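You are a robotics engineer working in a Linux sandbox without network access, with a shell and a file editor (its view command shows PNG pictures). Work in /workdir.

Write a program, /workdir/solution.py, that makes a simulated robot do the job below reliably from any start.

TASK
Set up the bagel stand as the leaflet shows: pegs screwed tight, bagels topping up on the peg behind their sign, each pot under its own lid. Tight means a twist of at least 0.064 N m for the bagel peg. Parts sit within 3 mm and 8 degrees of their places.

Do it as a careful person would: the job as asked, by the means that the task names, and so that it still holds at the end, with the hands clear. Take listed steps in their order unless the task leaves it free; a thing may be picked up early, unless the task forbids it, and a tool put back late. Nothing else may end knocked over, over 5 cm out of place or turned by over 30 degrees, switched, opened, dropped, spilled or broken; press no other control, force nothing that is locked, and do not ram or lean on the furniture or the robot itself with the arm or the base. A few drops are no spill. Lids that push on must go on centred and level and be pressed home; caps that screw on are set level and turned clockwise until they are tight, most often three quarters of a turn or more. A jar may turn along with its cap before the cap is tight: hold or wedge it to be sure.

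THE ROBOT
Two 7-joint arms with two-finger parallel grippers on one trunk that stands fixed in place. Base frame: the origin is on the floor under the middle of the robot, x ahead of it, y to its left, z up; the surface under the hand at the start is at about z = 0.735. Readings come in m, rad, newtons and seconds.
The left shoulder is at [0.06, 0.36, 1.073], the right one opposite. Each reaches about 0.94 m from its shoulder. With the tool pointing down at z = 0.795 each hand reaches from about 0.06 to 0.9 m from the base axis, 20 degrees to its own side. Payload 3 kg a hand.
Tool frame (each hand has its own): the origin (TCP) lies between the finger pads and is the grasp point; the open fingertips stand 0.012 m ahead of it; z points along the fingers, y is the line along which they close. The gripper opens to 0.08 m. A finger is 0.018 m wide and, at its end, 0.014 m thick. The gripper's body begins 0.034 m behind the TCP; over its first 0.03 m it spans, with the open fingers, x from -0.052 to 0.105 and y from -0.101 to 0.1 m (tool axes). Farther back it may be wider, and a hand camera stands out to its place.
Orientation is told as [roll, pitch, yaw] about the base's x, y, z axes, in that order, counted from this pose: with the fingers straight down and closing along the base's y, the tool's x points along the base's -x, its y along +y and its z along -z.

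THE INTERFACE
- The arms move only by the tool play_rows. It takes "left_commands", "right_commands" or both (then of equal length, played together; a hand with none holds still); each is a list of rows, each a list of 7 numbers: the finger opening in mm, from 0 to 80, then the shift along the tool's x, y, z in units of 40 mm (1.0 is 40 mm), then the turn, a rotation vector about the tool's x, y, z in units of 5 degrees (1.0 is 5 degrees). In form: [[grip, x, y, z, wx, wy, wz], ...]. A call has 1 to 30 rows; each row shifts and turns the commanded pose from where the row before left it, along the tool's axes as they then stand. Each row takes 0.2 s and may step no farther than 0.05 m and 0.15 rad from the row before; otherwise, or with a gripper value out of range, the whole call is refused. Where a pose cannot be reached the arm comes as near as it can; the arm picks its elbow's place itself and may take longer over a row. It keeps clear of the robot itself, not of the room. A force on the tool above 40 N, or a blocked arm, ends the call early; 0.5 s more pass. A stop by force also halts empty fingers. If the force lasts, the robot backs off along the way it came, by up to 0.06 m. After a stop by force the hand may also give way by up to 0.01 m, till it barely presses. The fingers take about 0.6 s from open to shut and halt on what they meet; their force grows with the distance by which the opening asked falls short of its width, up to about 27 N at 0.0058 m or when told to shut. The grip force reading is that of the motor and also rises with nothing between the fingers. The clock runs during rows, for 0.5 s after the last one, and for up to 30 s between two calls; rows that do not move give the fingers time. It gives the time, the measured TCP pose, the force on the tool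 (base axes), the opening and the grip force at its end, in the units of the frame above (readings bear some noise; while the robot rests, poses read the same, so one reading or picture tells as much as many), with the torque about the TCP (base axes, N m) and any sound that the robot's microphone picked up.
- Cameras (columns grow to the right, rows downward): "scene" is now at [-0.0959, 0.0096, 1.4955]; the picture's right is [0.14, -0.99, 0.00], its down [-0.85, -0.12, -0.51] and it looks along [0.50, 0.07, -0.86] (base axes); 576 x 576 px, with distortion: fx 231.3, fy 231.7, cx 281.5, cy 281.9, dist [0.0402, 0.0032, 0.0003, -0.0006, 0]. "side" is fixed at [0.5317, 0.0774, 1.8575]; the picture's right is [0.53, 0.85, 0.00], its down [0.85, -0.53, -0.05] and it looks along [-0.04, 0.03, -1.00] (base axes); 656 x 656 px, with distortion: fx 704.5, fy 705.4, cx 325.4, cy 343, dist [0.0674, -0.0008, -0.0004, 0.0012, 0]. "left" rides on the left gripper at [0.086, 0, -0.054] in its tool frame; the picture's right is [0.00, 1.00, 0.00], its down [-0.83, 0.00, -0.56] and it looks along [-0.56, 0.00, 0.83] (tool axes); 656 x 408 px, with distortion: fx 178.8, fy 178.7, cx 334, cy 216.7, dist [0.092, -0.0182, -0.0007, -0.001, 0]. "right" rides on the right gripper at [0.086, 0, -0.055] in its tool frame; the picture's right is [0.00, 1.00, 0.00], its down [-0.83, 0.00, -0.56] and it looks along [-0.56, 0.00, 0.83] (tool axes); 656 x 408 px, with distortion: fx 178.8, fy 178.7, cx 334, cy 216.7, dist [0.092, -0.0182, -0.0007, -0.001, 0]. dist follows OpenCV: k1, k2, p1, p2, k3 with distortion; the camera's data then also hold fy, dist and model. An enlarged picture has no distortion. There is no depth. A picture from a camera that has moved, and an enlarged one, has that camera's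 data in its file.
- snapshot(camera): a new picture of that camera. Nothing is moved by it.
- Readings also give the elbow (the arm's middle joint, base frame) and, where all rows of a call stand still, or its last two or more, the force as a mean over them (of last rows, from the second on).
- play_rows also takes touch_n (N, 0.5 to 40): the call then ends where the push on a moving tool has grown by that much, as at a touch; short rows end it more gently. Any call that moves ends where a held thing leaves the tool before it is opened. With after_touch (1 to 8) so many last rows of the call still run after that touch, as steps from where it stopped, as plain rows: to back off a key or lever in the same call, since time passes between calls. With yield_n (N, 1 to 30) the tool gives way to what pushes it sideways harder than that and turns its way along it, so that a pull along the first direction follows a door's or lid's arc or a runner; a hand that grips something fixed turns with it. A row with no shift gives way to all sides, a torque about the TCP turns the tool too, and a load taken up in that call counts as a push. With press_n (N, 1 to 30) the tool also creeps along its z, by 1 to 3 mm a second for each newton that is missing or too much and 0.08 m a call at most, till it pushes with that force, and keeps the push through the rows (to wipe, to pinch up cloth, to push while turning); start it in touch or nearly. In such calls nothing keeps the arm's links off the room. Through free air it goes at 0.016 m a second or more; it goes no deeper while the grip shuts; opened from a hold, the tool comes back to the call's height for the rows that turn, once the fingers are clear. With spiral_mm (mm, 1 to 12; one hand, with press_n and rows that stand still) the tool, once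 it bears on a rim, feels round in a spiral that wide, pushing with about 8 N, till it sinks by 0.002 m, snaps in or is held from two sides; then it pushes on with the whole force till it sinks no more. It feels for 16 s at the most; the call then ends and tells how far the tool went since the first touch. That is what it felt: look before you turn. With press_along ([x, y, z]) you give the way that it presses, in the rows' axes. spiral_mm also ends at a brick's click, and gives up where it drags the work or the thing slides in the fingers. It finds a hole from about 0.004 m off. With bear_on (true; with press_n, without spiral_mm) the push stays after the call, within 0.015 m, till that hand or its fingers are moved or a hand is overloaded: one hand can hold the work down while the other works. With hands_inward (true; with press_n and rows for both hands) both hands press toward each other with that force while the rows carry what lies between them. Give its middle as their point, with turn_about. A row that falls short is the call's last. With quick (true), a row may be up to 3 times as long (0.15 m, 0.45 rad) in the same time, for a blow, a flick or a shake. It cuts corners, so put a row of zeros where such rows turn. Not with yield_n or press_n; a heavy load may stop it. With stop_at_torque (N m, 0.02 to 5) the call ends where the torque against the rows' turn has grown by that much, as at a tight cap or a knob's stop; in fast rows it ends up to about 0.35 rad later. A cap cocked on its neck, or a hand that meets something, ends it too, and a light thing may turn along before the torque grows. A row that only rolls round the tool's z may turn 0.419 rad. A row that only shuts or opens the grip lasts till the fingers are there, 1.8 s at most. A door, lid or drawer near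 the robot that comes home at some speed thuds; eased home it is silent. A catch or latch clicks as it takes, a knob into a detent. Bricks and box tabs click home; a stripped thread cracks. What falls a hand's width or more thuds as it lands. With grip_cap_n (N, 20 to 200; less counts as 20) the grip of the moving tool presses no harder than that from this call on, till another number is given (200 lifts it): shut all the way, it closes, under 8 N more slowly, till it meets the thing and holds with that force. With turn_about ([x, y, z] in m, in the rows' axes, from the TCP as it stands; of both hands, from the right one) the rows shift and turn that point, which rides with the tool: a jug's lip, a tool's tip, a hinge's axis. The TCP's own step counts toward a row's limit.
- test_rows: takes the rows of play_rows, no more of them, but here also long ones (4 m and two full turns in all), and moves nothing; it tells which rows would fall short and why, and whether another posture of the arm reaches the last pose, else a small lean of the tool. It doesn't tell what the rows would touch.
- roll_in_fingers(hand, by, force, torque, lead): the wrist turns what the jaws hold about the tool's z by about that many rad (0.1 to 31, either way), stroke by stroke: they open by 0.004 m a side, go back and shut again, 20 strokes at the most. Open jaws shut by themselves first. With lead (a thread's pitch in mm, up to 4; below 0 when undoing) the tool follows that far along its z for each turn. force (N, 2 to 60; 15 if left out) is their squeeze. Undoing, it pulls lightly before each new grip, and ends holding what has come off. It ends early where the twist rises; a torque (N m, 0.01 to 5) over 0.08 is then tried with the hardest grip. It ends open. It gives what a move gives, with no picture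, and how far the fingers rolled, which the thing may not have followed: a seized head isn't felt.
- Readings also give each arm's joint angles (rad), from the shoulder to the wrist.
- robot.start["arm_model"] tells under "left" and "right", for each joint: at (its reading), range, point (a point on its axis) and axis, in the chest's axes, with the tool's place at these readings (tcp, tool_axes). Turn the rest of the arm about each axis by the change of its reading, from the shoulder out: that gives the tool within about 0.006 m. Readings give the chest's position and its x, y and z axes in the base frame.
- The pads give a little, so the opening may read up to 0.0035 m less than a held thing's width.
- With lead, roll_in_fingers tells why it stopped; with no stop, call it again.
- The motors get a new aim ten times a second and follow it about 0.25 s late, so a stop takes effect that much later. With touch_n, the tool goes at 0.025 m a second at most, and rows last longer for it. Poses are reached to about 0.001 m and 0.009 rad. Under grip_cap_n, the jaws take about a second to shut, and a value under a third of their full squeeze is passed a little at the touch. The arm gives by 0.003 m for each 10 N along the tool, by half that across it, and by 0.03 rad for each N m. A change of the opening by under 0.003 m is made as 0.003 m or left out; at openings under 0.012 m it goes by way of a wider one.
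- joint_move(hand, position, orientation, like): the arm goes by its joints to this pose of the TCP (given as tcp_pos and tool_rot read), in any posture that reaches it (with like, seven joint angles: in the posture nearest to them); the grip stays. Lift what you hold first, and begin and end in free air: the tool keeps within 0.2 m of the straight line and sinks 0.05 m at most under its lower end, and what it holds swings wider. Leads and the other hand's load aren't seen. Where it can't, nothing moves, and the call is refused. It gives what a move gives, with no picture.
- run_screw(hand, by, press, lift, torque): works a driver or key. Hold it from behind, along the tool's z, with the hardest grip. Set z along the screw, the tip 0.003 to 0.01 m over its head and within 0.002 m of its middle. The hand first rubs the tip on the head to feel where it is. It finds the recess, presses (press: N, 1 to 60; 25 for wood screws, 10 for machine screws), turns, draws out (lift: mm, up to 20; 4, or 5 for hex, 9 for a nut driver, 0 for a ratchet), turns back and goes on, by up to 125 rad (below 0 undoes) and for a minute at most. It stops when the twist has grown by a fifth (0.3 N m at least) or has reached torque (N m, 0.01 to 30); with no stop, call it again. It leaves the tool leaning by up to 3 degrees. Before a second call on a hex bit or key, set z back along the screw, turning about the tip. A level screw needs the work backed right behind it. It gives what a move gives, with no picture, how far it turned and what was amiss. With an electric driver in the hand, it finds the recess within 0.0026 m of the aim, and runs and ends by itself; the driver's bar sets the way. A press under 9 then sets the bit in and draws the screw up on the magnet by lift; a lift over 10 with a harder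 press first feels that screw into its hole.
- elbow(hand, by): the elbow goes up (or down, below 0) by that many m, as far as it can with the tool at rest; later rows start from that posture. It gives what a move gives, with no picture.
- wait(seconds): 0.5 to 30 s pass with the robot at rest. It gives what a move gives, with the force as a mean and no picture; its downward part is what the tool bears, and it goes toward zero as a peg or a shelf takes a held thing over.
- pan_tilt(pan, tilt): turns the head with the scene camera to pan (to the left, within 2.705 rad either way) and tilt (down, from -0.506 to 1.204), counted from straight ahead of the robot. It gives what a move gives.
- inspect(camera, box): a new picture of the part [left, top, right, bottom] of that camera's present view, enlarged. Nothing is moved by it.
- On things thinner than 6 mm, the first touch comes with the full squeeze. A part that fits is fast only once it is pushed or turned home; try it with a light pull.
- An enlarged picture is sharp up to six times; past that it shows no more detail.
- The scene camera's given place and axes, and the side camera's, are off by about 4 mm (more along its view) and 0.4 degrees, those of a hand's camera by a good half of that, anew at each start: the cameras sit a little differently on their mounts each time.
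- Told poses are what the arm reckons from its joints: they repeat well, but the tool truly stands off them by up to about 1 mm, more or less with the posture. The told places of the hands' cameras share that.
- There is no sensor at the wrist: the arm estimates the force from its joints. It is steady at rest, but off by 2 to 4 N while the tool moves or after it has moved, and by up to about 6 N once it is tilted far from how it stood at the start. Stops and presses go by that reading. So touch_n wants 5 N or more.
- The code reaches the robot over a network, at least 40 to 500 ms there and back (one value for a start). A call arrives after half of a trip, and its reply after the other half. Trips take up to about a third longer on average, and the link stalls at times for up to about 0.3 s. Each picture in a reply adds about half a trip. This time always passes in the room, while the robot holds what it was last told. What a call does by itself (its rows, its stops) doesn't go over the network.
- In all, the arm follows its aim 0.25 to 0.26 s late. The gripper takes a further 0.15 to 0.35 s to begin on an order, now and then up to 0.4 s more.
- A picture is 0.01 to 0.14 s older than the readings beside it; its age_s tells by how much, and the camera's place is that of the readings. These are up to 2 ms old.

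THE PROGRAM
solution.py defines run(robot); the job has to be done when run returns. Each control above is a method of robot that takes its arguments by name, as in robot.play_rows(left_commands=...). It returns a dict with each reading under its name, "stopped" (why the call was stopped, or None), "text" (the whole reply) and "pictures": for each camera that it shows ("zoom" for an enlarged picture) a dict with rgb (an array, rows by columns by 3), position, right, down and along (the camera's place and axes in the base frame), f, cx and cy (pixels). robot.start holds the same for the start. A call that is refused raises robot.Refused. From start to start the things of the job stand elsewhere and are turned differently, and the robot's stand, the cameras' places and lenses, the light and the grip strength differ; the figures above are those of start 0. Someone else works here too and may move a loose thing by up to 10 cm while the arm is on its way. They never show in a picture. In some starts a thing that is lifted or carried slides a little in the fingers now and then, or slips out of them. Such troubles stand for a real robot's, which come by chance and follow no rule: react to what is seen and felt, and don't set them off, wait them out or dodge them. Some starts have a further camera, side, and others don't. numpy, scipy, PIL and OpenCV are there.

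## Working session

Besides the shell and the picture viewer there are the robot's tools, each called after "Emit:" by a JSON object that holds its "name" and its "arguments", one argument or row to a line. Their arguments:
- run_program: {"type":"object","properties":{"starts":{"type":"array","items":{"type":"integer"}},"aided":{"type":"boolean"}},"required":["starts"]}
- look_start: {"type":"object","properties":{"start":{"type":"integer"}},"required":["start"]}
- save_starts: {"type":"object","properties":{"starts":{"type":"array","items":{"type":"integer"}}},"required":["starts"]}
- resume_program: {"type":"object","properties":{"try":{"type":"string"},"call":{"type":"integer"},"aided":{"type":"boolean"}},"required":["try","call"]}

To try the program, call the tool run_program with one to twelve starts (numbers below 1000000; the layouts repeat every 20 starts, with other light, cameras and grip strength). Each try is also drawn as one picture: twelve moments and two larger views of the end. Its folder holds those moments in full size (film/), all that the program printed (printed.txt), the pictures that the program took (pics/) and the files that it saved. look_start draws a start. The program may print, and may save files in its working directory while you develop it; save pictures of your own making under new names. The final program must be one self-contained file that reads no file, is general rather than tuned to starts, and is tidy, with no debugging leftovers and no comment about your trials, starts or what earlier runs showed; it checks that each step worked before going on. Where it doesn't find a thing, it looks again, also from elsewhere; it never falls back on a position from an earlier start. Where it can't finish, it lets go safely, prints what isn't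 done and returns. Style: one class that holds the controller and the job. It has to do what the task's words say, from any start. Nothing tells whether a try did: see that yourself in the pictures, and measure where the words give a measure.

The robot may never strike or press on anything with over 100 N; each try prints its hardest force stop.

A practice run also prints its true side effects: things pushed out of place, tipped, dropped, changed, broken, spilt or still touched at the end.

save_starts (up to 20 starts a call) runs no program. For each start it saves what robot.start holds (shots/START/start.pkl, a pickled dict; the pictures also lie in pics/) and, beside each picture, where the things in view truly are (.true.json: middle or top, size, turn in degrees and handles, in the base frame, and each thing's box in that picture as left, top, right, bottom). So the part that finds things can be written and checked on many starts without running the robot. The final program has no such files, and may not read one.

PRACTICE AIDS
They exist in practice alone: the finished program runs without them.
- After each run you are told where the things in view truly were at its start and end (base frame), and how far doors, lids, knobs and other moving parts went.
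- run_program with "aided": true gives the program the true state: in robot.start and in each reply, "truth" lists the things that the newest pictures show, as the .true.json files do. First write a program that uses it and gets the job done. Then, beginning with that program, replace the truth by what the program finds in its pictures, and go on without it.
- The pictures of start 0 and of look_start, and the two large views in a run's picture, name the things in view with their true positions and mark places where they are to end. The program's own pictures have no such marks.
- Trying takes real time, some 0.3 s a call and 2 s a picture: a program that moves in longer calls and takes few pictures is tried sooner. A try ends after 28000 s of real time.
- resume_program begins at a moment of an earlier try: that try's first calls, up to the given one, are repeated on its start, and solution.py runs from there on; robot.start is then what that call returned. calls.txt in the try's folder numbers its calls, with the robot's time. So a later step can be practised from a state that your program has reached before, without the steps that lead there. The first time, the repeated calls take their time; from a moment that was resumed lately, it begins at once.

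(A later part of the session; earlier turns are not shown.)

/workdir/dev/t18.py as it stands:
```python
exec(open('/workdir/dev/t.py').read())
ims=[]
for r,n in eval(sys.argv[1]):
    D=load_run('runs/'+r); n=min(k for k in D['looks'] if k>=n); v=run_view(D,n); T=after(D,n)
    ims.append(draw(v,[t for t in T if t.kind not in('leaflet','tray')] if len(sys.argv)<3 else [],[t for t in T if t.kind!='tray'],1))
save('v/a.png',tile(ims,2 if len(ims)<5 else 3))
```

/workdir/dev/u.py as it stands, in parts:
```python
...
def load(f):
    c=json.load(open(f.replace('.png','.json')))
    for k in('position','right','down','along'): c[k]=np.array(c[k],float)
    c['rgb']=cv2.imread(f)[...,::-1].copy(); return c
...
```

Emit:
{"name": "run_program", "arguments": {
  "starts": [120,121,122,123,124,125,126,127,128,129,130,131]
}}

```text
start 120: the program ran to its end; ended at 915 s after 561 calls; force stops 1, the hardest at 40 N; side effects: none; picture: runs/023_start120/film.png
truly, at the start (base frame, m): bagel board middle [0.48, 0.133, 0.751], turned -168.0 degrees; sesame bagel middle [0.46, 0.448, 0.752], turned -89.0 degrees; sesame bagel middle [0.371, 0.534, 0.752], turned -19.0 degrees; sesame bagel middle [0.561, 0.359, 0.752], turned -133.0 degrees; sesame sign middle [0.603, -0.109, 0.752], turned -103.0 degrees; poppy bagel middle [0.547, 0.538, 0.752], turned -64.0 degrees; poppy bagel middle [0.372, 0.446, 0.752], turned 6.0 degrees; poppy bagel middle [0.462, 0.36, 0.752], turned 76.0 degrees; poppy sign middle [0.563, -0.176, 0.752], turned -112.0 degrees; onion bagel middle [0.374, 0.358, 0.752], turned -39.0 degrees; onion bagel middle [0.459, 0.536, 0.752], turned 31.0 degrees; onion bagel middle [0.548, 0.45, 0.752], turned 101.0 degrees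; onion sign middle [0.61, -0.036, 0.752], turned -84.0 degrees; blue spread pot middle [0.464, -0.144, 0.752], turned -98.0 degrees; blue pot lid middle [0.349, -0.096, 0.748], turned -95.0 degrees; green spread pot middle [0.45, -0.051, 0.752], turned -71.0 degrees
truly, at the end (base frame, m): bagel board middle [0.48, 0.131, 0.751], turned -168.0 degrees; sesame bagel middle [0.588, 0.097, 0.802], turned -108.0 degrees; sesame bagel middle [0.589, 0.097, 0.822], turned -82.0 degrees; sesame bagel middle [0.59, 0.098, 0.782], turned -136.0 degrees; sesame sign middle [0.577, 0.156, 0.77], turned -168.0 degrees; poppy bagel middle [0.491, 0.075, 0.822], turned -125.0 degrees; poppy bagel middle [0.493, 0.077, 0.802], turned -88.0 degrees; poppy bagel middle [0.491, 0.078, 0.782], turned 43.0 degrees; poppy sign middle [0.479, 0.136, 0.77], turned -168.0 degrees; onion bagel middle [0.393, 0.057, 0.782], turned -86.0 degrees; onion bagel middle [0.393, 0.056, 0.822], turned -33.0 degrees; onion bagel middle [0.394, 0.057, 0.802], turned 56.0 degrees; onion sign middle [0.381, 0.116, 0.77], turned 12.0 degrees; blue spread pot middle [0.517, 0.199, 0.77], turned -72.0 degrees; blue pot lid middle [0.517, 0.198, 0.794], turned -53.0 degrees; green spread pot middle [0.419, 0.179, 0.77], turned -58.0 degrees
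the bagel stand is set up

start 121: the program ran to its end; ended at 1080 s after 649 calls; force stops 0; side effects: none; picture: runs/023_start121/film.png
truly, at the start (base frame, m): bagel board middle [0.622, 0.217, 0.751], turned -78.0 degrees; sesame bagel middle [0.621, 0.565, 0.752], turned -90.0 degrees; sesame bagel middle [0.534, 0.653, 0.752], turned -20.0 degrees; sesame bagel middle [0.708, 0.476, 0.752], turned 50.0 degrees; sesame sign middle [0.67, -0.118, 0.752], turned -113.0 degrees; poppy bagel middle [0.71, 0.652, 0.752], turned -65.0 degrees; poppy bagel middle [0.533, 0.565, 0.752], turned 5.0 degrees; poppy bagel middle [0.62, 0.477, 0.752], turned 75.0 degrees; poppy sign middle [0.689, -0.197, 0.752], turned -178.0 degrees; onion bagel middle [0.532, 0.477, 0.752], turned -40.0 degrees; onion bagel middle [0.622, 0.653, 0.752], turned 30.0 degrees; onion bagel middle [0.709, 0.564, 0.752], turned 100.0 degrees; onion sign middle [0.814, 0.038, 0.752], turned -127.0 degrees; blue spread pot middle [0.608, -0.153, 0.752], turned -78.0 degrees; blue pot lid middle [0.486, -0.045, 0.748], turned -90.0 degrees; green spread pot middle [0.623, -0.038, 0.752], turned -109.0 degrees
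truly, at the end (base frame, m): bagel board middle [0.621, 0.217, 0.751], turned -78.0 degrees; sesame bagel middle [0.654, 0.326, 0.782], turned -138.0 degrees; sesame bagel middle [0.654, 0.326, 0.822], turned -53.0 degrees; sesame bagel middle [0.652, 0.326, 0.802], turned 121.0 degrees; sesame sign middle [0.595, 0.313, 0.77], turned -77.0 degrees; poppy bagel middle [0.674, 0.228, 0.782], turned -8.0 degrees; poppy bagel middle [0.675, 0.229, 0.822], turned -28.0 degrees; poppy bagel middle [0.674, 0.229, 0.802], turned -3.0 degrees; poppy sign middle [0.616, 0.216, 0.77], turned 102.0 degrees; onion bagel middle [0.696, 0.13, 0.802], turned -73.0 degrees; onion bagel middle [0.696, 0.13, 0.782], turned -49.0 degrees; onion bagel middle [0.696, 0.127, 0.822], turned 67.0 degrees; onion sign middle [0.638, 0.117, 0.77], turned -78.0 degrees; blue spread pot middle [0.551, 0.252, 0.77], turned -51.0 degrees; blue pot lid middle [0.552, 0.252, 0.794], turned -63.0 degrees; green spread pot middle [0.573, 0.154, 0.77], turned -97.0 degrees
the bagel stand is set up

start 122: the program ran to its end; ended at 1085 s after 624 calls; force stops 0; side effects: none; picture: runs/023_start122/film.png
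truly, at the start (base frame, m): bagel board middle [0.516, 0.158, 0.751], turned 95.0 degrees; sesame bagel middle [0.538, 0.508, 0.752], turned -105.0 degrees; sesame bagel middle [0.476, 0.617, 0.752], turned -35.0 degrees; sesame bagel middle [0.599, 0.4, 0.752], turned 35.0 degrees; sesame sign middle [0.63, -0.185, 0.752], turned -60.0 degrees; poppy bagel middle [0.646, 0.57, 0.752], turned -80.0 degrees; poppy bagel middle [0.453, 0.532, 0.752], turned -10.0 degrees; poppy bagel middle [0.514, 0.424, 0.752], turned 60.0 degrees; poppy sign middle [0.666, -0.11, 0.752], turned -123.0 degrees; onion bagel middle [0.429, 0.447, 0.752], turned -55.0 degrees; onion bagel middle [0.561, 0.593, 0.752], turned 15.0 degrees; onion bagel middle [0.622, 0.485, 0.752], turned 85.0 degrees; onion sign middle [0.609, -0.047, 0.752], turned -79.0 degrees; blue spread pot middle [0.533, -0.2, 0.752], turned -74.0 degrees; blue pot lid middle [0.407, -0.052, 0.748], turned -96.0 degrees; green spread pot middle [0.506, -0.052, 0.752], turned -13.0 degrees
truly, at the end (base frame, m): bagel board middle [0.516, 0.157, 0.751], turned 95.0 degrees; sesame bagel middle [0.469, 0.052, 0.802], turned -160.0 degrees; sesame bagel middle [0.471, 0.051, 0.822], turned -102.0 degrees; sesame bagel middle [0.47, 0.052, 0.782], turned -5.0 degrees; sesame sign middle [0.53, 0.057, 0.77], turned 95.0 degrees; poppy bagel middle [0.46, 0.152, 0.802], turned -45.0 degrees; poppy bagel middle [0.462, 0.151, 0.822], turned -64.0 degrees; poppy bagel middle [0.459, 0.152, 0.782], turned 124.0 degrees; poppy sign middle [0.521, 0.156, 0.77], turned -85.0 degrees; onion bagel middle [0.45, 0.251, 0.782], turned -65.0 degrees; onion bagel middle [0.454, 0.25, 0.822], turned -25.0 degrees; onion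 bagel middle [0.451, 0.252, 0.802], turned 60.0 degrees; onion sign middle [0.511, 0.257, 0.77], turned -85.0 degrees; blue spread pot middle [0.579, 0.111, 0.77], turned -54.0 degrees; blue pot lid middle [0.579, 0.111, 0.794], turned -76.0 degrees; green spread pot middle [0.571, 0.211, 0.77], turned -38.0 degrees
the bagel stand is set up

start 123: the program ran to its end; ended at 812 s after 423 calls; force stops 0; side effects: none; picture: runs/023_start123/film.png
truly, at the start (base frame, m): bagel board middle [0.632, 0.279, 0.751], turned -12.0 degrees; sesame bagel middle [0.666, 0.598, 0.752], turned -101.0 degrees; sesame bagel middle [0.597, 0.701, 0.752], turned -31.0 degrees; sesame bagel middle [0.736, 0.494, 0.752], turned 39.0 degrees; sesame sign middle [0.74, 0.002, 0.752], turned -82.0 degrees; poppy bagel middle [0.769, 0.667, 0.752], turned -76.0 degrees; poppy bagel middle [0.58, 0.614, 0.752], turned -6.0 degrees; poppy bagel middle [0.649, 0.511, 0.752], turned 64.0 degrees; poppy sign middle [0.67, -0.176, 0.752], turned -72.0 degrees; onion bagel middle [0.563, 0.528, 0.752], turned -51.0 degrees; onion bagel middle [0.683, 0.684, 0.752], turned 19.0 degrees; onion bagel middle [0.753, 0.581, 0.752], turned 89.0 degrees; onion sign middle [0.57, 0.072, 0.752], turned -70.0 degrees; blue spread pot middle [0.62, -0.067, 0.752], turned -85.0 degrees; blue pot lid middle [0.5, 0.071, 0.748], turned -86.0 degrees; green spread pot middle [0.624, 0.012, 0.752], turned -87.0 degrees
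truly, at the end (base frame, m): bagel board middle [0.628, 0.279, 0.751], turned -11.0 degrees; sesame bagel middle [0.666, 0.597, 0.752], turned -101.0 degrees; sesame bagel middle [0.54, 0.353, 0.782], turned -27.0 degrees; sesame bagel middle [0.736, 0.494, 0.752], turned 39.0 degrees; sesame sign middle [0.74, 0.002, 0.752], turned -82.0 degrees; poppy bagel middle [0.769, 0.667, 0.752], turned -76.0 degrees; poppy bagel middle [0.638, 0.333, 0.782], turned -50.0 degrees; poppy bagel middle [0.649, 0.511, 0.752], turned 64.0 degrees; poppy sign middle [0.67, -0.176, 0.752], turned -72.0 degrees; onion bagel middle [0.736, 0.316, 0.782], turned -71.0 degrees; onion bagel middle [0.683, 0.684, 0.752], turned 19.0 degrees; onion bagel middle [0.753, 0.58, 0.752], turned 89.0 degrees; onion sign middle [0.57, 0.072, 0.752], turned -70.0 degrees; blue spread pot middle [0.62, -0.067, 0.752], turned -85.0 degrees; blue pot lid middle [0.5, 0.071, 0.748], turned -86.0 degrees; green spread pot middle [0.624, 0.012, 0.752], turned -87.0 degrees
not done: sesame bagel, poppy bagel, onion bagel, sesame bagel, poppy bagel, onion bagel, sesame sign, poppy sign, onion sign, blue pot, green pot, blue lid, green lid

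start 124: the program ran to its end; ended at 1332 s after 717 calls; force stops 0; side effects: none; picture: runs/023_start124/film.png
truly, at the start (base frame, m): bagel board middle [0.581, 0.111, 0.751], turned -98.0 degrees; sesame bagel middle [0.585, 0.461, 0.752], turned -72.0 degrees; sesame bagel middle [0.474, 0.518, 0.752], turned -2.0 degrees; sesame bagel middle [0.696, 0.404, 0.752], turned 68.0 degrees; sesame sign middle [0.696, -0.109, 0.752], turned -66.0 degrees; poppy bagel middle [0.642, 0.571, 0.752], turned -47.0 degrees; poppy bagel middle [0.501, 0.434, 0.752], turned 23.0 degrees; poppy bagel middle [0.612, 0.377, 0.752], turned 93.0 degrees; poppy sign middle [0.555, -0.296, 0.752], turned -64.0 degrees; onion bagel middle [0.528, 0.35, 0.752], turned -22.0 degrees; onion bagel middle [0.558, 0.545, 0.752], turned 48.0 degrees; onion bagel middle [0.669, 0.488, 0.752], turned 118.0 degrees; onion sign middle [0.654, -0.126, 0.752], turned -100.0 degrees; blue spread pot middle [0.586, -0.218, 0.752], turned -77.0 degrees; blue pot lid middle [0.453, -0.106, 0.748], turned -80.0 degrees; green spread pot middle [0.544, -0.142, 0.752], turned -98.0 degrees
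truly, at the end (base frame, m): bagel board middle [0.581, 0.11, 0.751], turned -98.0 degrees; sesame bagel middle [0.647, 0.201, 0.802], turned -36.0 degrees; sesame bagel middle [0.65, 0.202, 0.822], turned -41.0 degrees; sesame bagel middle [0.648, 0.201, 0.782], turned 105.0 degrees; sesame sign middle [0.59, 0.21, 0.77], turned 82.0 degrees; poppy bagel middle [0.634, 0.102, 0.782], turned -115.0 degrees; poppy bagel middle [0.635, 0.103, 0.822], turned -15.0 degrees; poppy bagel middle [0.635, 0.105, 0.802], turned -6.0 degrees; poppy sign middle [0.576, 0.111, 0.77], turned -98.0 degrees; onion bagel middle [0.621, 0.004, 0.802], turned -62.0 degrees; onion bagel middle [0.621, 0.004, 0.822], turned -4.0 degrees; onion bagel middle [0.621, 0.006, 0.782], turned 4.0 degrees; onion sign middle [0.561, 0.012, 0.77], turned 82.0 degrees; blue spread pot middle [0.529, 0.169, 0.77], turned -10.0 degrees; blue pot lid middle [0.529, 0.169, 0.794], turned -58.0 degrees; green spread pot middle [0.514, 0.07, 0.77], turned -76.0 degrees
the bagel stand is set up

start 125: the program ran to its end; ended at 1011 s after 648 calls; force stops 0; side effects: none; picture: runs/023_start125/film.png
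truly, at the start (base frame, m): bagel board middle [0.562, 0.227, 0.751], turned -19.0 degrees; sesame bagel middle [0.586, 0.595, 0.752], turned -74.0 degrees; sesame bagel middle [0.477, 0.656, 0.752], turned -4.0 degrees; sesame bagel middle [0.694, 0.535, 0.752], turned 66.0 degrees; sesame sign middle [0.593, -0.039, 0.752], turned -84.0 degrees; poppy bagel middle [0.646, 0.704, 0.752], turned -49.0 degrees; poppy bagel middle [0.501, 0.571, 0.752], turned 21.0 degrees; poppy bagel middle [0.61, 0.511, 0.752], turned 91.0 degrees; poppy sign middle [0.709, -0.064, 0.752], turned -91.0 degrees; onion bagel middle [0.525, 0.487, 0.752], turned -24.0 degrees; onion bagel middle [0.561, 0.68, 0.752], turned 46.0 degrees; onion bagel middle [0.67, 0.62, 0.752], turned 116.0 degrees; onion sign middle [0.594, 0.032, 0.752], turned -115.0 degrees; blue spread pot middle [0.538, -0.068, 0.752], turned -84.0 degrees; blue pot lid middle [0.394, 0.03, 0.748], turned -89.0 degrees; green spread pot middle [0.519, 0.022, 0.752], turned -108.0 degrees
truly, at the end (base frame, m): bagel board middle [0.562, 0.227, 0.751], turned -19.0 degrees; sesame bagel middle [0.488, 0.311, 0.822], turned -109.0 degrees; sesame bagel middle [0.487, 0.312, 0.782], turned -38.0 degrees; sesame bagel middle [0.486, 0.313, 0.802], turned 17.0 degrees; sesame sign middle [0.466, 0.255, 0.77], turned -18.0 degrees; poppy bagel middle [0.58, 0.28, 0.822], turned -83.0 degrees; poppy bagel middle [0.579, 0.279, 0.802], turned 91.0 degrees; poppy bagel middle [0.58, 0.28, 0.782], turned 102.0 degrees; poppy sign middle [0.561, 0.222, 0.77], turned -19.0 degrees; onion bagel middle [0.675, 0.247, 0.782], turned -27.0 degrees; onion bagel middle [0.675, 0.245, 0.822], turned -3.0 degrees; onion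 bagel middle [0.674, 0.247, 0.802], turned 82.0 degrees; onion sign middle [0.656, 0.19, 0.77], turned -19.0 degrees; blue spread pot middle [0.496, 0.187, 0.77], turned -58.0 degrees; blue pot lid middle [0.496, 0.188, 0.794], turned -92.0 degrees; green spread pot middle [0.591, 0.155, 0.77], turned -97.0 degrees
the bagel stand is set up

start 126: the program ran to its end; ended at 1044 s after 687 calls; force stops 0; side effects: none; picture: runs/023_start126/film.png
truly, at the start (base frame, m): bagel board middle [0.646, 0.253, 0.751], turned -92.0 degrees; sesame bagel middle [0.626, 0.566, 0.752], turned -89.0 degrees; sesame bagel middle [0.537, 0.652, 0.752], turned -19.0 degrees; sesame bagel middle [0.716, 0.48, 0.752], turned 51.0 degrees; sesame sign middle [0.791, -0.028, 0.752], turned -115.0 degrees; poppy bagel middle [0.712, 0.656, 0.752], turned -64.0 degrees; poppy bagel middle [0.538, 0.564, 0.752], turned 6.0 degrees; poppy bagel middle [0.628, 0.478, 0.752], turned 76.0 degrees; poppy sign middle [0.705, -0.126, 0.752], turned -117.0 degrees; onion bagel middle [0.54, 0.476, 0.752], turned -39.0 degrees; onion bagel middle [0.624, 0.654, 0.752], turned 31.0 degrees; onion bagel middle [0.714, 0.568, 0.752], turned 101.0 degrees; onion sign middle [0.733, 0.049, 0.752], turned -68.0 degrees; blue spread pot middle [0.611, -0.102, 0.752], turned -114.0 degrees; blue pot lid middle [0.488, 0.126, 0.748], turned 84.0 degrees; green spread pot middle [0.618, -0.012, 0.752], turned -98.0 degrees
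truly, at the end (base frame, m): bagel board middle [0.645, 0.253, 0.751], turned -93.0 degrees; sesame bagel middle [0.704, 0.35, 0.802], turned 88.0 degrees; sesame bagel middle [0.704, 0.349, 0.782], turned 69.0 degrees; sesame bagel middle [0.705, 0.35, 0.822], turned 33.0 degrees; sesame sign middle [0.644, 0.354, 0.77], turned -92.0 degrees; poppy bagel middle [0.7, 0.25, 0.802], turned -111.0 degrees; poppy bagel middle [0.7, 0.253, 0.782], turned 137.0 degrees; poppy bagel middle [0.701, 0.251, 0.822], turned 58.0 degrees; poppy sign middle [0.64, 0.253, 0.77], turned -93.0 degrees; onion bagel middle [0.695, 0.152, 0.802], turned 155.0 degrees; onion bagel middle [0.695, 0.153, 0.782], turned -3.0 degrees; onion bagel middle [0.695, 0.151, 0.822], turned 68.0 degrees; onion sign middle [0.635, 0.154, 0.77], turned 86.0 degrees; blue spread pot middle [0.587, 0.306, 0.77], turned -58.0 degrees; blue pot lid middle [0.588, 0.306, 0.794], turned 111.0 degrees; green spread pot middle [0.583, 0.205, 0.77], turned -72.0 degrees
the bagel stand is set up

start 127: the program ran to its end; ended at 1097 s after 581 calls; force stops 0; side effects: none; picture: runs/023_start127/film.png
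truly, at the start (base frame, m): bagel board middle [0.505, 0.17, 0.751], turned 69.0 degrees; sesame bagel middle [0.46, 0.517, 0.752], turned -84.0 degrees; sesame bagel middle [0.363, 0.595, 0.752], turned -14.0 degrees; sesame bagel middle [0.557, 0.44, 0.752], turned 56.0 degrees; sesame sign middle [0.513, -0.146, 0.752], turned 65.0 degrees; poppy bagel middle [0.538, 0.615, 0.752], turned -59.0 degrees; poppy bagel middle [0.373, 0.507, 0.752], turned 11.0 degrees; poppy bagel middle [0.47, 0.43, 0.752], turned 81.0 degrees; poppy sign middle [0.601, -0.108, 0.752], turned 31.0 degrees; onion bagel middle [0.383, 0.42, 0.752], turned -34.0 degrees; onion bagel middle [0.45, 0.605, 0.752], turned 36.0 degrees; onion bagel middle [0.548, 0.527, 0.752], turned 106.0 degrees; onion sign middle [0.595, -0.061, 0.752], turned 160.0 degrees; blue spread pot middle [0.449, -0.204, 0.752], turned -85.0 degrees; blue pot lid middle [0.379, -0.067, 0.748], turned -63.0 degrees; green spread pot middle [0.46, -0.052, 0.752], turned -88.0 degrees
truly, at the end (base frame, m): bagel board middle [0.505, 0.17, 0.751], turned 69.0 degrees; sesame bagel middle [0.418, 0.095, 0.822], turned -120.0 degrees; sesame bagel middle [0.418, 0.096, 0.802], turned 176.0 degrees; sesame bagel middle [0.418, 0.097, 0.782], turned 6.0 degrees; sesame sign middle [0.474, 0.075, 0.77], turned -110.0 degrees; poppy bagel middle [0.454, 0.19, 0.822], turned -109.0 degrees; poppy bagel middle [0.453, 0.19, 0.802], turned 96.0 degrees; poppy bagel middle [0.453, 0.191, 0.782], turned 90.0 degrees; poppy sign middle [0.51, 0.168, 0.77], turned 70.0 degrees; onion bagel middle [0.488, 0.283, 0.782], turned -10.0 degrees; onion bagel middle [0.49, 0.283, 0.822], turned 2.0 degrees; onion bagel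 middle [0.488, 0.283, 0.802], turned 129.0 degrees; onion sign middle [0.545, 0.261, 0.77], turned 69.0 degrees; blue spread pot middle [0.544, 0.102, 0.77], turned -47.0 degrees; blue pot lid middle [0.544, 0.101, 0.794], turned -40.0 degrees; green spread pot middle [0.579, 0.195, 0.77], turned -80.0 degrees
the bagel stand is set up

start 128: the program ran to its end; ended at 1112 s after 623 calls; force stops 0; side effects: none; picture: runs/023_start128/film.png
truly, at the start (base frame, m): bagel board middle [0.431, 0.135, 0.751], turned -108.0 degrees; sesame bagel middle [0.451, 0.464, 0.752], turned -86.0 degrees; sesame bagel middle [0.357, 0.546, 0.752], turned -16.0 degrees; sesame bagel middle [0.545, 0.383, 0.752], turned 54.0 degrees; sesame sign middle [0.474, -0.228, 0.752], turned -93.0 degrees; poppy bagel middle [0.532, 0.558, 0.752], turned -61.0 degrees; poppy bagel middle [0.363, 0.458, 0.752], turned 9.0 degrees; poppy bagel middle [0.457, 0.376, 0.752], turned 79.0 degrees; poppy sign middle [0.602, -0.193, 0.752], turned -13.0 degrees; onion bagel middle [0.369, 0.37, 0.752], turned -36.0 degrees; onion bagel middle [0.444, 0.552, 0.752], turned 34.0 degrees; onion bagel middle [0.538, 0.471, 0.752], turned 104.0 degrees; onion sign middle [0.5, -0.091, 0.752], turned 35.0 degrees; blue spread pot middle [0.411, -0.2, 0.752], turned -85.0 degrees; blue pot lid middle [0.308, -0.122, 0.748], turned -92.0 degrees; green spread pot middle [0.392, -0.104, 0.752], turned -85.0 degrees
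truly, at the end (base frame, m): bagel board middle [0.431, 0.135, 0.751], turned -109.0 degrees; sesame bagel middle [0.515, 0.21, 0.802], turned -120.0 degrees; sesame bagel middle [0.517, 0.212, 0.822], turned -64.0 degrees; sesame bagel middle [0.515, 0.211, 0.782], turned 96.0 degrees; sesame sign middle [0.459, 0.23, 0.77], turned 71.0 degrees; poppy bagel middle [0.483, 0.116, 0.782], turned -124.0 degrees; poppy bagel middle [0.484, 0.119, 0.822], turned -40.0 degrees; poppy bagel middle [0.482, 0.119, 0.802], turned -30.0 degrees; poppy sign middle [0.427, 0.137, 0.77], turned 71.0 degrees; onion bagel middle [0.45, 0.02, 0.822], turned -86.0 degrees; onion bagel middle [0.451, 0.024, 0.802], turned -28.0 degrees; onion bagel middle [0.449, 0.022, 0.782], turned 42.0 degrees; onion sign middle [0.395, 0.041, 0.77], turned 71.0 degrees; blue spread pot middle [0.391, 0.2, 0.77], turned -27.0 degrees; blue pot lid middle [0.392, 0.2, 0.794], turned -50.0 degrees; green spread pot middle [0.359, 0.106, 0.77], turned -58.0 degrees
the bagel stand is set up

start 129: the program ran to its end; ended at 1070 s after 596 calls; force stops 0; side effects: none; picture: runs/023_start129/film.png
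truly, at the start (base frame, m): bagel board middle [0.442, 0.248, 0.751], turned 169.0 degrees; sesame bagel middle [0.425, 0.541, 0.752], turned -82.0 degrees; sesame bagel middle [0.326, 0.616, 0.752], turned -12.0 degrees; sesame bagel middle [0.524, 0.465, 0.752], turned 58.0 degrees; sesame sign middle [0.495, -0.07, 0.752], turned 5.0 degrees; poppy bagel middle [0.501, 0.64, 0.752], turned -57.0 degrees; poppy bagel middle [0.338, 0.529, 0.752], turned 13.0 degrees; poppy bagel middle [0.437, 0.453, 0.752], turned 83.0 degrees; poppy sign middle [0.413, -0.209, 0.752], turned -144.0 degrees; onion bagel middle [0.35, 0.442, 0.752], turned -32.0 degrees; onion bagel middle [0.413, 0.628, 0.752], turned 38.0 degrees; onion bagel middle [0.512, 0.552, 0.752], turned 108.0 degrees; onion sign middle [0.469, -0.016, 0.752], turned -102.0 degrees; blue spread pot middle [0.401, -0.139, 0.752], turned -76.0 degrees; blue pot lid middle [0.411, -0.015, 0.748], turned -69.0 degrees; green spread pot middle [0.505, 0.066, 0.752], turned 28.0 degrees
truly, at the end (base frame, m): bagel board middle [0.442, 0.246, 0.751], turned 169.0 degrees; sesame bagel middle [0.53, 0.172, 0.822], turned -109.0 degrees; sesame bagel middle [0.529, 0.172, 0.802], turned -99.0 degrees; sesame bagel middle [0.529, 0.173, 0.782], turned 17.0 degrees; sesame sign middle [0.542, 0.231, 0.77], turned -11.0 degrees; poppy bagel middle [0.43, 0.193, 0.782], turned 156.0 degrees; poppy bagel middle [0.431, 0.194, 0.802], turned 76.0 degrees; poppy bagel middle [0.431, 0.193, 0.822], turned 41.0 degrees; poppy sign middle [0.443, 0.252, 0.77], turned 169.0 degrees; onion bagel middle [0.334, 0.212, 0.822], turned -74.0 degrees; onion bagel middle [0.332, 0.212, 0.802], turned -128.0 degrees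; onion bagel middle [0.333, 0.212, 0.782], turned 37.0 degrees; onion sign middle [0.345, 0.272, 0.77], turned -11.0 degrees; blue spread pot middle [0.504, 0.295, 0.77], turned -28.0 degrees; blue pot lid middle [0.504, 0.295, 0.794], turned -36.0 degrees; green spread pot middle [0.405, 0.315, 0.77], turned 46.0 degrees
the bagel stand is set up

start 130: the program ran to its end; ended at 1158 s after 653 calls; force stops 0; side effects: none; picture: runs/023_start130/film.png
truly, at the start (base frame, m): bagel board middle [0.664, 0.143, 0.751], turned 173.0 degrees; sesame bagel middle [0.671, 0.469, 0.752], turned -100.0 degrees; sesame bagel middle [0.599, 0.57, 0.752], turned -30.0 degrees; sesame bagel middle [0.743, 0.368, 0.752], turned 40.0 degrees; sesame sign middle [0.745, -0.185, 0.752], turned 144.0 degrees; poppy bagel middle [0.773, 0.541, 0.752], turned -75.0 degrees; poppy bagel middle [0.584, 0.484, 0.752], turned -5.0 degrees; poppy bagel middle [0.657, 0.382, 0.752], turned 65.0 degrees; poppy sign middle [0.818, -0.16, 0.752], turned -116.0 degrees; onion bagel middle [0.57, 0.397, 0.752], turned -50.0 degrees; onion bagel middle [0.686, 0.556, 0.752], turned 20.0 degrees; onion bagel middle [0.758, 0.455, 0.752], turned 90.0 degrees; onion sign middle [0.699, -0.1, 0.752], turned 35.0 degrees; blue spread pot middle [0.601, -0.22, 0.752], turned -83.0 degrees; blue pot lid middle [0.564, -0.063, 0.748], turned 50.0 degrees; green spread pot middle [0.667, -0.031, 0.752], turned -112.0 degrees
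truly, at the end (base frame, m): bagel board middle [0.661, 0.142, 0.751], turned 172.0 degrees; sesame bagel middle [0.671, 0.469, 0.752], turned -100.0 degrees; sesame bagel middle [0.599, 0.571, 0.752], turned -30.0 degrees; sesame bagel middle [0.498, -0.165, 0.745], turned -5.0 degrees; sesame sign middle [0.76, 0.134, 0.77], turned 173.0 degrees; poppy bagel middle [0.652, 0.087, 0.822], turned -143.0 degrees; poppy bagel middle [0.653, 0.088, 0.802], turned -103.0 degrees; poppy bagel middle [0.653, 0.088, 0.782], turned 28.0 degrees; poppy sign middle [0.661, 0.148, 0.77], turned -8.0 degrees; onion bagel middle [0.555, 0.102, 0.782], turned -88.0 degrees; onion bagel middle [0.553, 0.1, 0.822], turned -50.0 degrees; onion bagel middle [0.555, 0.099, 0.802], turned 52.0 degrees; onion sign middle [0.562, 0.16, 0.77], turned -8.0 degrees; blue spread pot middle [0.719, 0.194, 0.77], turned -59.0 degrees; blue pot lid middle [0.719, 0.195, 0.794], turned 50.0 degrees; green spread pot middle [0.619, 0.208, 0.77], turned -137.0 degrees
not done: sesame bagel, sesame bagel, sesame bagel

start 131: the program ran to its end; ended at 985 s after 591 calls; force stops 0; side effects: none; picture: runs/023_start131/film.png
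truly, at the start (base frame, m): bagel board middle [0.699, 0.239, 0.751], turned 81.0 degrees; sesame bagel middle [0.626, 0.594, 0.752], turned -106.0 degrees; sesame bagel middle [0.566, 0.704, 0.752], turned -36.0 degrees; sesame bagel middle [0.685, 0.485, 0.752], turned 34.0 degrees; sesame sign middle [0.692, -0.053, 0.752], turned -65.0 degrees; poppy bagel middle [0.735, 0.654, 0.752], turned -81.0 degrees; poppy bagel middle [0.541, 0.619, 0.752], turned -11.0 degrees; poppy bagel middle [0.601, 0.51, 0.752], turned 59.0 degrees; poppy sign middle [0.687, -0.145, 0.752], turned -110.0 degrees; onion bagel middle [0.516, 0.535, 0.752], turned -56.0 degrees; onion bagel middle [0.65, 0.679, 0.752], turned 14.0 degrees; onion bagel middle [0.71, 0.57, 0.752], turned 84.0 degrees; onion sign middle [0.704, 0.027, 0.752], turned -105.0 degrees; blue spread pot middle [0.593, -0.085, 0.752], turned -76.0 degrees; blue pot lid middle [0.61, 0.0, 0.748], turned 64.0 degrees; green spread pot middle [0.519, 0.13, 0.752], turned 75.0 degrees
truly, at the end (base frame, m): bagel board middle [0.699, 0.239, 0.751], turned 82.0 degrees; sesame bagel middle [0.629, 0.148, 0.802], turned -159.0 degrees; sesame bagel middle [0.63, 0.148, 0.782], turned -91.0 degrees; sesame bagel middle [0.63, 0.148, 0.822], turned -5.0 degrees; sesame sign middle [0.69, 0.139, 0.77], turned 82.0 degrees; poppy bagel middle [0.646, 0.247, 0.822], turned -119.0 degrees; poppy bagel middle [0.644, 0.246, 0.802], turned 36.0 degrees; poppy bagel middle [0.644, 0.247, 0.782], turned 110.0 degrees; poppy sign middle [0.704, 0.237, 0.77], turned 81.0 degrees; onion bagel middle [0.658, 0.345, 0.782], turned -80.0 degrees; onion bagel middle [0.658, 0.345, 0.802], turned -38.0 degrees; onion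 bagel middle [0.66, 0.347, 0.822], turned 62.0 degrees; onion sign middle [0.719, 0.337, 0.77], turned -99.0 degrees; blue spread pot middle [0.752, 0.18, 0.77], turned -39.0 degrees; blue pot lid middle [0.752, 0.18, 0.794], turned 86.0 degrees; green spread pot middle [0.766, 0.279, 0.77], turned 52.0 degrees
the bagel stand is set up
```

```bash
cd /workdir; for s in 120 121 122 123 124 125 126 127 128 129 130 131; do echo "== $s"; grep -E "REPORT|STOPPED.*(thud|crack|40|block)|CRASH|BEYOND|touched" runs/023_start$s/log.txt | grep -v "is set up" | cut -c1-130 | head -16; done
```

```text
== 120
117 t=442 touched [0.4607 0.4826 0.863]
176 t=502 touched [0.3402 -0.6047 0.4653]
241 t=574 play_rows STOPPED stopped in row 2 (left hand): the force on the tool passed its limit at 40 N (the readings 
241 t=574 touched [-0.9677 0.3078 0.7236]
== 121
321 t=697 touched [-0.0516 0.8488 0.1814]
495 t=896 REPORT poppy sign: it slid in the fingers
== 122
350 t=739 REPORT sesame bagel: the fingers missed it
== 123
165 t=488 BEYOND left [0.5392 0.3513 0.7878] left hand would fall short: row 6 (row 6: joint 6 at its end (1 is at the shoulder); 
268 t=604 REPORT onion bagel: the fingers missed it
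322 t=658 play_rows STOPPED stopped in row 2 (left hand): the arm was blocked (forearm on something outside); the comm 
322 t=658 touched [7.4 -4.4 11.6]
322 t=658 REPORT sesame bagel: the fingers met something on their way down
332 t=665 play_rows STOPPED stopped in row 2 (left hand): the arm was blocked (forearm on something outside); the comm 
332 t=665 touched [7.4 -3.4 11.4]
332 t=665 REPORT sesame bagel: the fingers met something on their way down
342 t=672 play_rows STOPPED stopped in row 2 (left hand): the arm was blocked (forearm on something outside); the comm 
342 t=672 touched [7.8 -3.4 11.8]
342 t=672 REPORT sesame bagel: the fingers met something on their way down
352 t=680 play_rows STOPPED stopped in row 2 (left hand): the arm was blocked (forearm on something outside); the comm 
352 t=680 touched [6.6 -3.2 11.4]
352 t=680 REPORT sesame bagel: the fingers met something on their way down
374 t=715 REPORT survey: it is nowhere to be seen
398 t=762 REPORT survey: it is nowhere to be seen
== 124
201 t=608 touched [-0.0727 -0.7359 -0.0209]
420 t=912 BEYOND right [0.6958 -0.1088 0.7689] right hand would fall short: row 1, 2, 3 (row 1: joint 1 at its end (1 is at the sh
422 t=912 BEYOND right [0.5901 0.2102 0.7912] right hand would fall short: row 1, 2, 7, 8, 9, 10, 11, 12 (row 1: joint 1 at its en
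423 t=912 BEYOND right [0.6958 -0.1088 0.7689] right hand would fall short: row 9, 10, 11 (row 9: joint 1 at its end (1 is at the 
425 t=912 BEYOND right [0.5901 0.2102 0.7912] right hand would fall short: row 1, 2, 3, 4, 5, 6 (row 1: joint 1 at its end (1 is a
427 t=912 BEYOND right [0.7379 -0.0044 0.767] right hand would fall short: row 2, 3, 4, 5 (row 2: joint 1 at its end (1 is at the 
429 t=912 BEYOND right [0.7379 -0.0044 0.767] right hand would fall short: row 4, 5, 6 (row 4: joint 1 at its end (1 is at the sho
431 t=912 BEYOND right [0.7373 -0.004 0.7682] right hand would fall short: row 4, 5 (row 4: joint 1 at its end (1 is at the should
477 t=1006 BEYOND right [0.575 0.1114 0.7912] right hand would fall short: row 5, 6, 7 (row 5: joint 1 at its end (1 is at the sho
479 t=1006 BEYOND right [0.5745 0.1114 0.7867] right hand would fall short: row 5, 6, 7 (row 5: joint 1 at its end (1 is at the sh
481 t=1006 BEYOND right [0.575 0.1114 0.7912] right hand would fall short: row 7, 8 (row 7: joint 1 at its end (1 is at the should
483 t=1006 BEYOND right [0.5741 0.1115 0.7869] right hand would fall short: row 5, 6, 7 (row 5: joint 1, 2 at its end (1 is at the
485 t=1006 BEYOND right [0.5756 0.1113 0.79] right hand would fall short: row 7, 8 (row 7: joint 1 at its end (1 is at the shoulde
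487 t=1006 BEYOND right [0.5745 0.1114 0.7867] right hand would fall short: row 7, 8, 9 (row 7: joint 1 at its end (1 is at the sh
489 t=1006 BEYOND right [0.5738 0.1115 0.7868] right hand would fall short: row 7, 8, 9 (row 7: joint 1 at its end (1 is at the sh
491 t=1006 BEYOND right [0.7379 -0.0044 0.767] right hand would fall short: row 4, 5, 6 (row 4: joint 1 at its end (1 is at the sh
== 125
341 t=692 REPORT sesame bagel: the left hand was stopped: stopped in row 1 (left hand): the held thing left the tool; the commande
435 t=785 REPORT onion bagel: the left hand was stopped: stopped in row 1 (left hand): the held thing left the tool; the commanded
== 126
153 t=487 BEYOND left [0.5347 0.6512 0.7568] left hand would fall short: row 3 (row 3: joint 6 at its end (1 is at the shoulder); 
298 t=648 BEYOND left [0.7 0.2496 0.8078] left hand would fall short: row 3, 4, 5, 6, 7 (row 3: the arm is stretched; short by 0.0
300 t=648 BEYOND left [0.6982 0.2497 0.8078] left hand would fall short: row 3, 4, 5, 6, 7, 8, 9 (row 3: the arm is stretched; sho
302 t=648 BEYOND left [0.6973 0.2513 0.8078] left hand would fall short: row 3, 4, 5, 6, 7, 8, 9, 10 (row 3: the arm is stretched;
337 t=683 BEYOND left [0.6951 0.1496 0.8078] left hand would fall short: row 4, 5, 6, 7 (row 4: the arm is stretched; short by 0.0
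339 t=683 BEYOND left [0.6946 0.1496 0.8078] left hand would fall short: row 4, 5, 6, 7 (row 4: the arm is stretched; short by 0.0
341 t=683 BEYOND left [0.6942 0.1497 0.8078] left hand would fall short: row 4, 5, 6, 7 (row 4: the arm is stretched; short by 0.0
343 t=683 BEYOND left [0.6956 0.1498 0.8078] left hand would fall short: row 4, 5, 6, 7 (row 4: the arm is stretched; short by 0.0
345 t=683 BEYOND left [0.6937 0.1499 0.8078] left hand would fall short: row 3, 4, 5, 6, 7 (row 3: the arm is stretched; short by 
347 t=683 BEYOND left [0.6934 0.1502 0.8078] left hand would fall short: row 3, 4, 5, 6, 7 (row 3: the arm is stretched; short by 
349 t=683 BEYOND left [0.6931 0.1506 0.8078] left hand would fall short: row 3, 4, 5, 6, 7 (row 3: the arm is stretched; short by 
351 t=683 BEYOND left [0.6929 0.1511 0.8078] left hand would fall short: row 3, 4, 5, 6, 7 (row 3: the arm is stretched; short by 
351 t=683 REPORT onion bagel: no hand can bring it to its place
354 t=687 BEYOND left [0.6952 0.1494 0.8075] left hand would fall short: row 3, 4, 5, 6, 7, 8 (row 3: the arm is stretched; short 
356 t=687 BEYOND left [0.6946 0.1494 0.8075] left hand would fall short: row 3, 4, 5, 6, 7, 8 (row 3: the arm is stretched; short 
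358 t=687 BEYOND left [0.6941 0.1495 0.8075] left hand would fall short: row 3, 4, 5, 6, 7, 8, 9 (row 3: the arm is stretched; sho
== 127
149 t=529 touched [0.0332 0.2596 0.1092]
== 128
469 t=916 BEYOND right [0.3939 0.0424 0.7912] right hand would fall short: row 9 (row 9: joint 1, 7 at its end (1 is at the should
471 t=916 BEYOND right [0.3934 0.0425 0.7867] right hand would fall short: row 8, 9 (row 8: joint 2, 7 at its end (1 is at the sho
520 t=972 BEYOND right [0.3911 0.2017 0.782] right hand would fall short: row 2, 3, 4 (row 2: joint 1 at its end (1 is at the shou
522 t=972 BEYOND right [0.3905 0.2017 0.7832] right hand would fall short: row 2, 3, 4 (row 2: joint 1 at its end (1 is at the sho
524 t=972 BEYOND right [0.3905 0.2019 0.7832] right hand would fall short: row 2, 3, 4 (row 2: joint 1 at its end (1 is at the sho
526 t=972 BEYOND right [0.3905 0.2016 0.7832] right hand would fall short: row 2, 3, 4 (row 2: joint 1, 2 at its end (1 is at the 
528 t=972 BEYOND right [0.3906 0.202 0.7832] right hand would fall short: row 2, 3, 4 (row 2: joint 1 at its end (1 is at the shou
== 129
177 t=551 touched [-0.2742 0.3001 0.0197]
246 t=646 touched [-0.2579 -0.7624 -0.0563]
292 t=708 REPORT onion bagel: it slipped out of the fingers
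== 130
152 t=504 BEYOND left [0.7534 0.0756 0.7878] left hand would fall short: row 2, 3, 4, 5, 6, 7, 8 (row 2: the arm is stretched; sho
154 t=504 BEYOND left [0.7535 0.0758 0.7875] left hand would fall short: row 2, 3, 4, 5, 6, 7, 8 (row 2: the arm is stretched; sho
156 t=504 BEYOND left [0.7529 0.0757 0.7878] left hand would fall short: row 2, 3, 4, 5, 6, 7, 8, 9 (row 2: the arm is stretched; 
158 t=504 BEYOND left [0.753 0.0759 0.7875] left hand would fall short: row 2, 3, 4, 5, 6, 7, 8, 9 (row 2: the arm is stretched; s
190 t=555 BEYOND right [0.7529 0.0718 0.7875] right hand would fall short: row 6 (row 6: the arm is stretched; short by 0.038 m an
190 t=555 REPORT sesame bagel: no hand can bring it to its place
191 t=557 REPORT sesame bagel: no hand can bring it to its place
192 t=559 REPORT sesame bagel: no hand can bring it to its place
193 t=560 REPORT sesame bagel: no hand can bring it to its place
215 t=607 REPORT sesame bagel: no hand can bring it to its place
216 t=609 REPORT sesame bagel: no hand can bring it to its place
217 t=611 REPORT sesame bagel: no hand can bring it to its place
345 t=766 REPORT onion bagel: it slipped out of the fingers
653 t=1158 REPORT not done: sesame bagel, sesame bagel, sesame bagel
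== 131
237 t=596 touched [-0.2067 0.5752 0.5362]
367 t=735 touched [-0.5554 0.3806 -0.3179]
394 t=764 touched [0.335 -0.4514 -0.1876]
```

```bash
cd /workdir && python - <<'E'
import pickle,numpy as np
s=pickle.load(open('shots/0/start.pkl','rb'))
m=s['arm_model']
for h in ('left','right'):
    for k,v in m[h].items():
        if isinstance(v,list) and isinstance(v[0],dict):
            for j in v: print(h[0],j)
        else: print(k,v)
print([k for k in s])
for n in range(0,20,4):
    s=pickle.load(open(f'shots/{n}/start.pkl','rb')); print(s['chest position'],s['left_joint angles'],s['right_joint angles'])
E
awk '$1>=305 && $1<=334' runs/023_start123/log.txt | grep -v -E "locate" | cut -c1-230;  awk '$1>=352 && $1<=400' runs/023_start123/log.txt | grep -v -E "locate (bagel|pot|lid|sign)" | cut -c1-130 | head -12; awk '$1>=230 && $1<=243' runs/023_start120/log.txt | grep -v -E "locate" | cut -c1-330
```

```text
at [0.1768, 0.20089, 0.08395, 1.91707, -0.01972, 1.02468, 0.2693]
range [[-2.86234, 2.86234], [-1.72788, 1.72788], [-2.86234, 2.86234], [0.10472, 3.03687], [-2.86234, 2.86234], [-0.57596, 3.12414], [-3.64774, 2.07694]]
point [[0.06, 0.36, 0.0], [0.06, 0.36, 0.0], [0.1221, 0.3489, 0.3096], [0.2002, 0.3279, 0.2932], [0.5582, 0.2308, 0.1642], [0.5582, 0.2308, 0.1642], [0.643, 0.2074, 0.0572]]
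axis [[0.0, 0.0, -1.0], [0.1759, 0.9844, 0.0], [-0.1964, 0.0351, -0.9799], [0.2561, 0.9665, -0.0167], [-0.8236, 0.2273, 0.5196], [0.2661, 0.964, 0.0001], [0.0002, -0.0002, 1.0]]
slides [False, False, False, False, False, False, False]
tcp [0.643, 0.2074, -0.0428]
tool_axes [[-1.0, -0.0001, 0.0002], [-0.0001, 1.0, 0.0002], [-0.0002, 0.0002, -1.0]]
at [0.15813, -0.10664, 0.09495, 2.38569, 0.01326, 0.86202, 0.24312]
range [[-2.86234, 2.86234], [-1.72788, 1.72788], [-2.86234, 2.86234], [0.10472, 3.03687], [-2.86234, 2.86234], [-0.57596, 3.12414], [-3.64774, 2.07694]]
point [[0.06, -0.36, 0.0], [0.06, -0.36, 0.0], [0.0268, -0.3653, 0.3142], [0.1062, -0.3447, 0.3229], [0.441, -0.2603, 0.1356], [0.441, -0.2603, 0.1356], [0.5263, -0.239, 0.0286]]
axis [[0.0, 0.0, 1.0], [-0.1575, 0.9875, 0.0], [-0.1051, -0.0168, 0.9943], [-0.2499, 0.9682, -0.0101], [0.7367, 0.1834, -0.6509], [-0.2415, 0.9704, 0.0], [0.0, 0.0, -1.0]]
slides [False, False, False, False, False, False, False]
tcp [0.5263, -0.239, -0.0714]
tool_axes [[-1.0, -0.0007, 0.0], [-0.0007, 1.0, 0.0], [0.0, 0.0, -1.0]]
['stopped', 'text', 'time', 'left_tcp_pos', 'left_tool_rot', 'left_force', 'left_torque', 'left_gripper_width', 'left_gripper_force', 'left_joint angles', 'left_elbow', 'right_tcp_pos', 'right_tool_rot', 'right_force', 'right_torque', 'right_gripper_width', 'right_gripper_force', 'right_joint angles', 'right_elbow', 'chest position', 'chest axes', 'head pan, tilt', 'pictures', 'arm_model']
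[-0.0, -0.0001, 1.0731] [0.176, 0.201, 0.084, 1.916, -0.019, 1.025, 0.269] [0.159, -0.106, 0.094, 2.386, 0.014, 0.862, 0.243]
[0.0, 0.0002, 1.073] [0.215, 0.143, 0.136, 1.885, -0.021, 1.115, 0.36] [0.087, -0.094, 0.049, 2.342, 0.005, 0.894, 0.138]
[-0.0001, 0.0001, 1.073] [0.328, 0.154, 0.093, 1.864, -0.016, 1.126, 0.424] [0.017, -0.129, 0.058, 2.265, 0.009, 1.004, 0.072]
[-0.0, 0.0, 1.073] [0.129, 0.038, 0.096, 2.138, -0.005, 0.965, 0.229] [0.079, 0.045, 0.065, 2.021, -0.003, 1.075, 0.147]
[0.0002, 0.0, 1.0731] [0.117, -0.188, 0.096, 2.313, 0.021, 1.018, 0.201] [0.127, -0.206, 0.14, 2.56, 0.042, 0.785, 0.234]
306 t=642 load 0.667 0.543 0.605 [1.3 1.5 0.9] [-0 0 -0]
306 t=642 board 1 [-0.0414 0.0323 -0.0689] 0.00198
309 t=645 entry [0 0 0] [0.2 0.4 85.3] [0.2285 0.0178 0.0058]
310 t=649 seated False [0.2958 -0.3068 0.1025] [-0.4 0.6 0.6]
313 t=651 board 0.978 [-0.1021 -0.4597 -0.2615] 0.0927
313 t=651 placed onion bagel 0.804 0.827 0.579 [-0.8 1.2 3.5] [-0.135 -0.1874 0.0171]
313 t=651 STEP 6 sesame bagel
315 t=651 plan left -12.1 via None pick [0.7347 0.485 0.7568] -30.2 -38 put [0.5388 0.3499 0.8078] -56.7
322 t=658 play_rows STOPPED stopped in row 2 (left hand): the arm was blocked (forearm on something outside); the comm 
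322 t=658 touched [7.4 -4.4 11.6]
322 t=658 REPORT sesame bagel: the fingers met something on their way down
323 t=659 STEP 6 sesame bagel
325 t=659 plan left -11.8 via None pick [0.7371 0.4919 0.7569] -16.1 -38 put [0.5388 0.3499 0.8078] -56.7
332 t=665 play_rows STOPPED stopped in row 2 (left hand): the arm was blocked (forearm on something outside); the comm 
332 t=665 touched [7.4 -3.4 11.4]
332 t=665 REPORT sesame bagel: the fingers met something on their way down
333 t=666 STEP 6 sesame bagel
352 t=680 play_rows STOPPED stopped in row 2 (left hand): the arm was blocked (forearm on something outside); the comm 
352 t=680 touched [6.6 -3.2 11.4]
352 t=680 REPORT sesame bagel: the fingers met something on their way down
357 t=687 locate leaflet leaflet 0.185 0.279 [0.8718 0.3441 0.8628]
357 t=687 locate board board 0.542 0.922 [0.6281 0.2752 0.7349]
357 t=687 locate tray tray 0.279 0.424 [0.9934 0.2994 0.735]
361 t=694 locate leaflet leaflet 0.131 0.322 [1.008 0.3043 0.8628]
365 t=699 locate tray tray 0.106 0.338 [0.9785 0.2824 0.735]
369 t=703 locate leaflet leaflet 0.121 0.329 [0.9741 0.2859 0.8628]
372 t=712 locate tray tray 0.327 0.505 [1.004 0.2609 0.735]
374 t=715 locate leaflet leaflet 0.134 0.253 [0.9751 0.2782 0.8628]
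374 t=715 REPORT survey: it is nowhere to be seen
232 t=566 board 1 [-0.0273 -0.1969 0.3206] -0.00785
232 t=566 placed sesame bagel 0.654 0.922 0.247 [1.4 -0.4 2.2] [0.1224 0.1513 0.0083]
232 t=566 STEP 7 poppy bagel
234 t=566 plan left -13.6 via None pick [0.3731 0.4455 0.7569] 1.54 -38 put [0.4894 0.0753 0.8078] -46.4
241 t=574 play_rows STOPPED stopped in row 2 (left hand): the force on the tool passed its limit at 40 N (the readings 
241 t=574 touched [-0.9677 0.3078 0.7236]
```

```bash
cd /workdir && awk '$1>=148 && $1<=192' runs/023_start130/log.txt | grep -E "plan|BEYOND|STEP" | cut -c1-230; python dev/t18.py "[('023_start123',320),('023_start120',239),('023_start123',356),('023_start122',345)]" 2>/dev/null; ls runs/023_start123/film | tr '\n' ' '
```

```text
148 t=499 plan left -13.6 via None pick [0.7349 0.365 0.7568] -6.08 -38 put [0.7534 0.0756 0.7878] 125
152 t=504 BEYOND left [0.7534 0.0756 0.7878] left hand would fall short: row 2, 3, 4, 5, 6, 7, 8 (row 2: the arm is stretched; short by 0.016 m and 0.122 rad; another posture of the arm reaches t
154 t=504 BEYOND left [0.7535 0.0758 0.7875] left hand would fall short: row 2, 3, 4, 5, 6, 7, 8 (row 2: the arm is stretched; short by 0.02 m and 0.157 rad; another posture of the arm reaches th
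156 t=504 BEYOND left [0.7529 0.0757 0.7878] left hand would fall short: row 2, 3, 4, 5, 6, 7, 8, 9 (row 2: the arm is stretched; short by 0.014 m and 0.122 rad; another posture of the arm reache
158 t=504 BEYOND left [0.753 0.0759 0.7875] left hand would fall short: row 2, 3, 4, 5, 6, 7, 8, 9 (row 2: the arm is stretched; short by 0.015 m and 0.122 rad; another posture of the arm reache
160 t=504 plan left -24 via [0.4982 -0.1649] pick [0.7432 0.3665 0.755] -0.547 2.3e-12 put [0.4982 -0.1649 0.748] -9.86
186 t=550 plan right -20.6 via None pick [0.4981 -0.1626 0.75] 5.74 -44 put [0.7529 0.0718 0.7875] -151
190 t=555 BEYOND right [0.7529 0.0718 0.7875] right hand would fall short: row 6 (row 6: the arm is stretched; short by 0.038 m and 0.314 rad; another posture of the arm reaches the last pose)
191 t=557 STEP 3 sesame bagel
192 t=559 STEP 3 sesame bagel
00_0s.png 01_26s.png 02_43s.png 03_66s.png 04_98s.png 05_180s.png 06_229s.png 07_341s.png 08_464s.png 09_575s.png 10_674s.png 11_812s.png 
```

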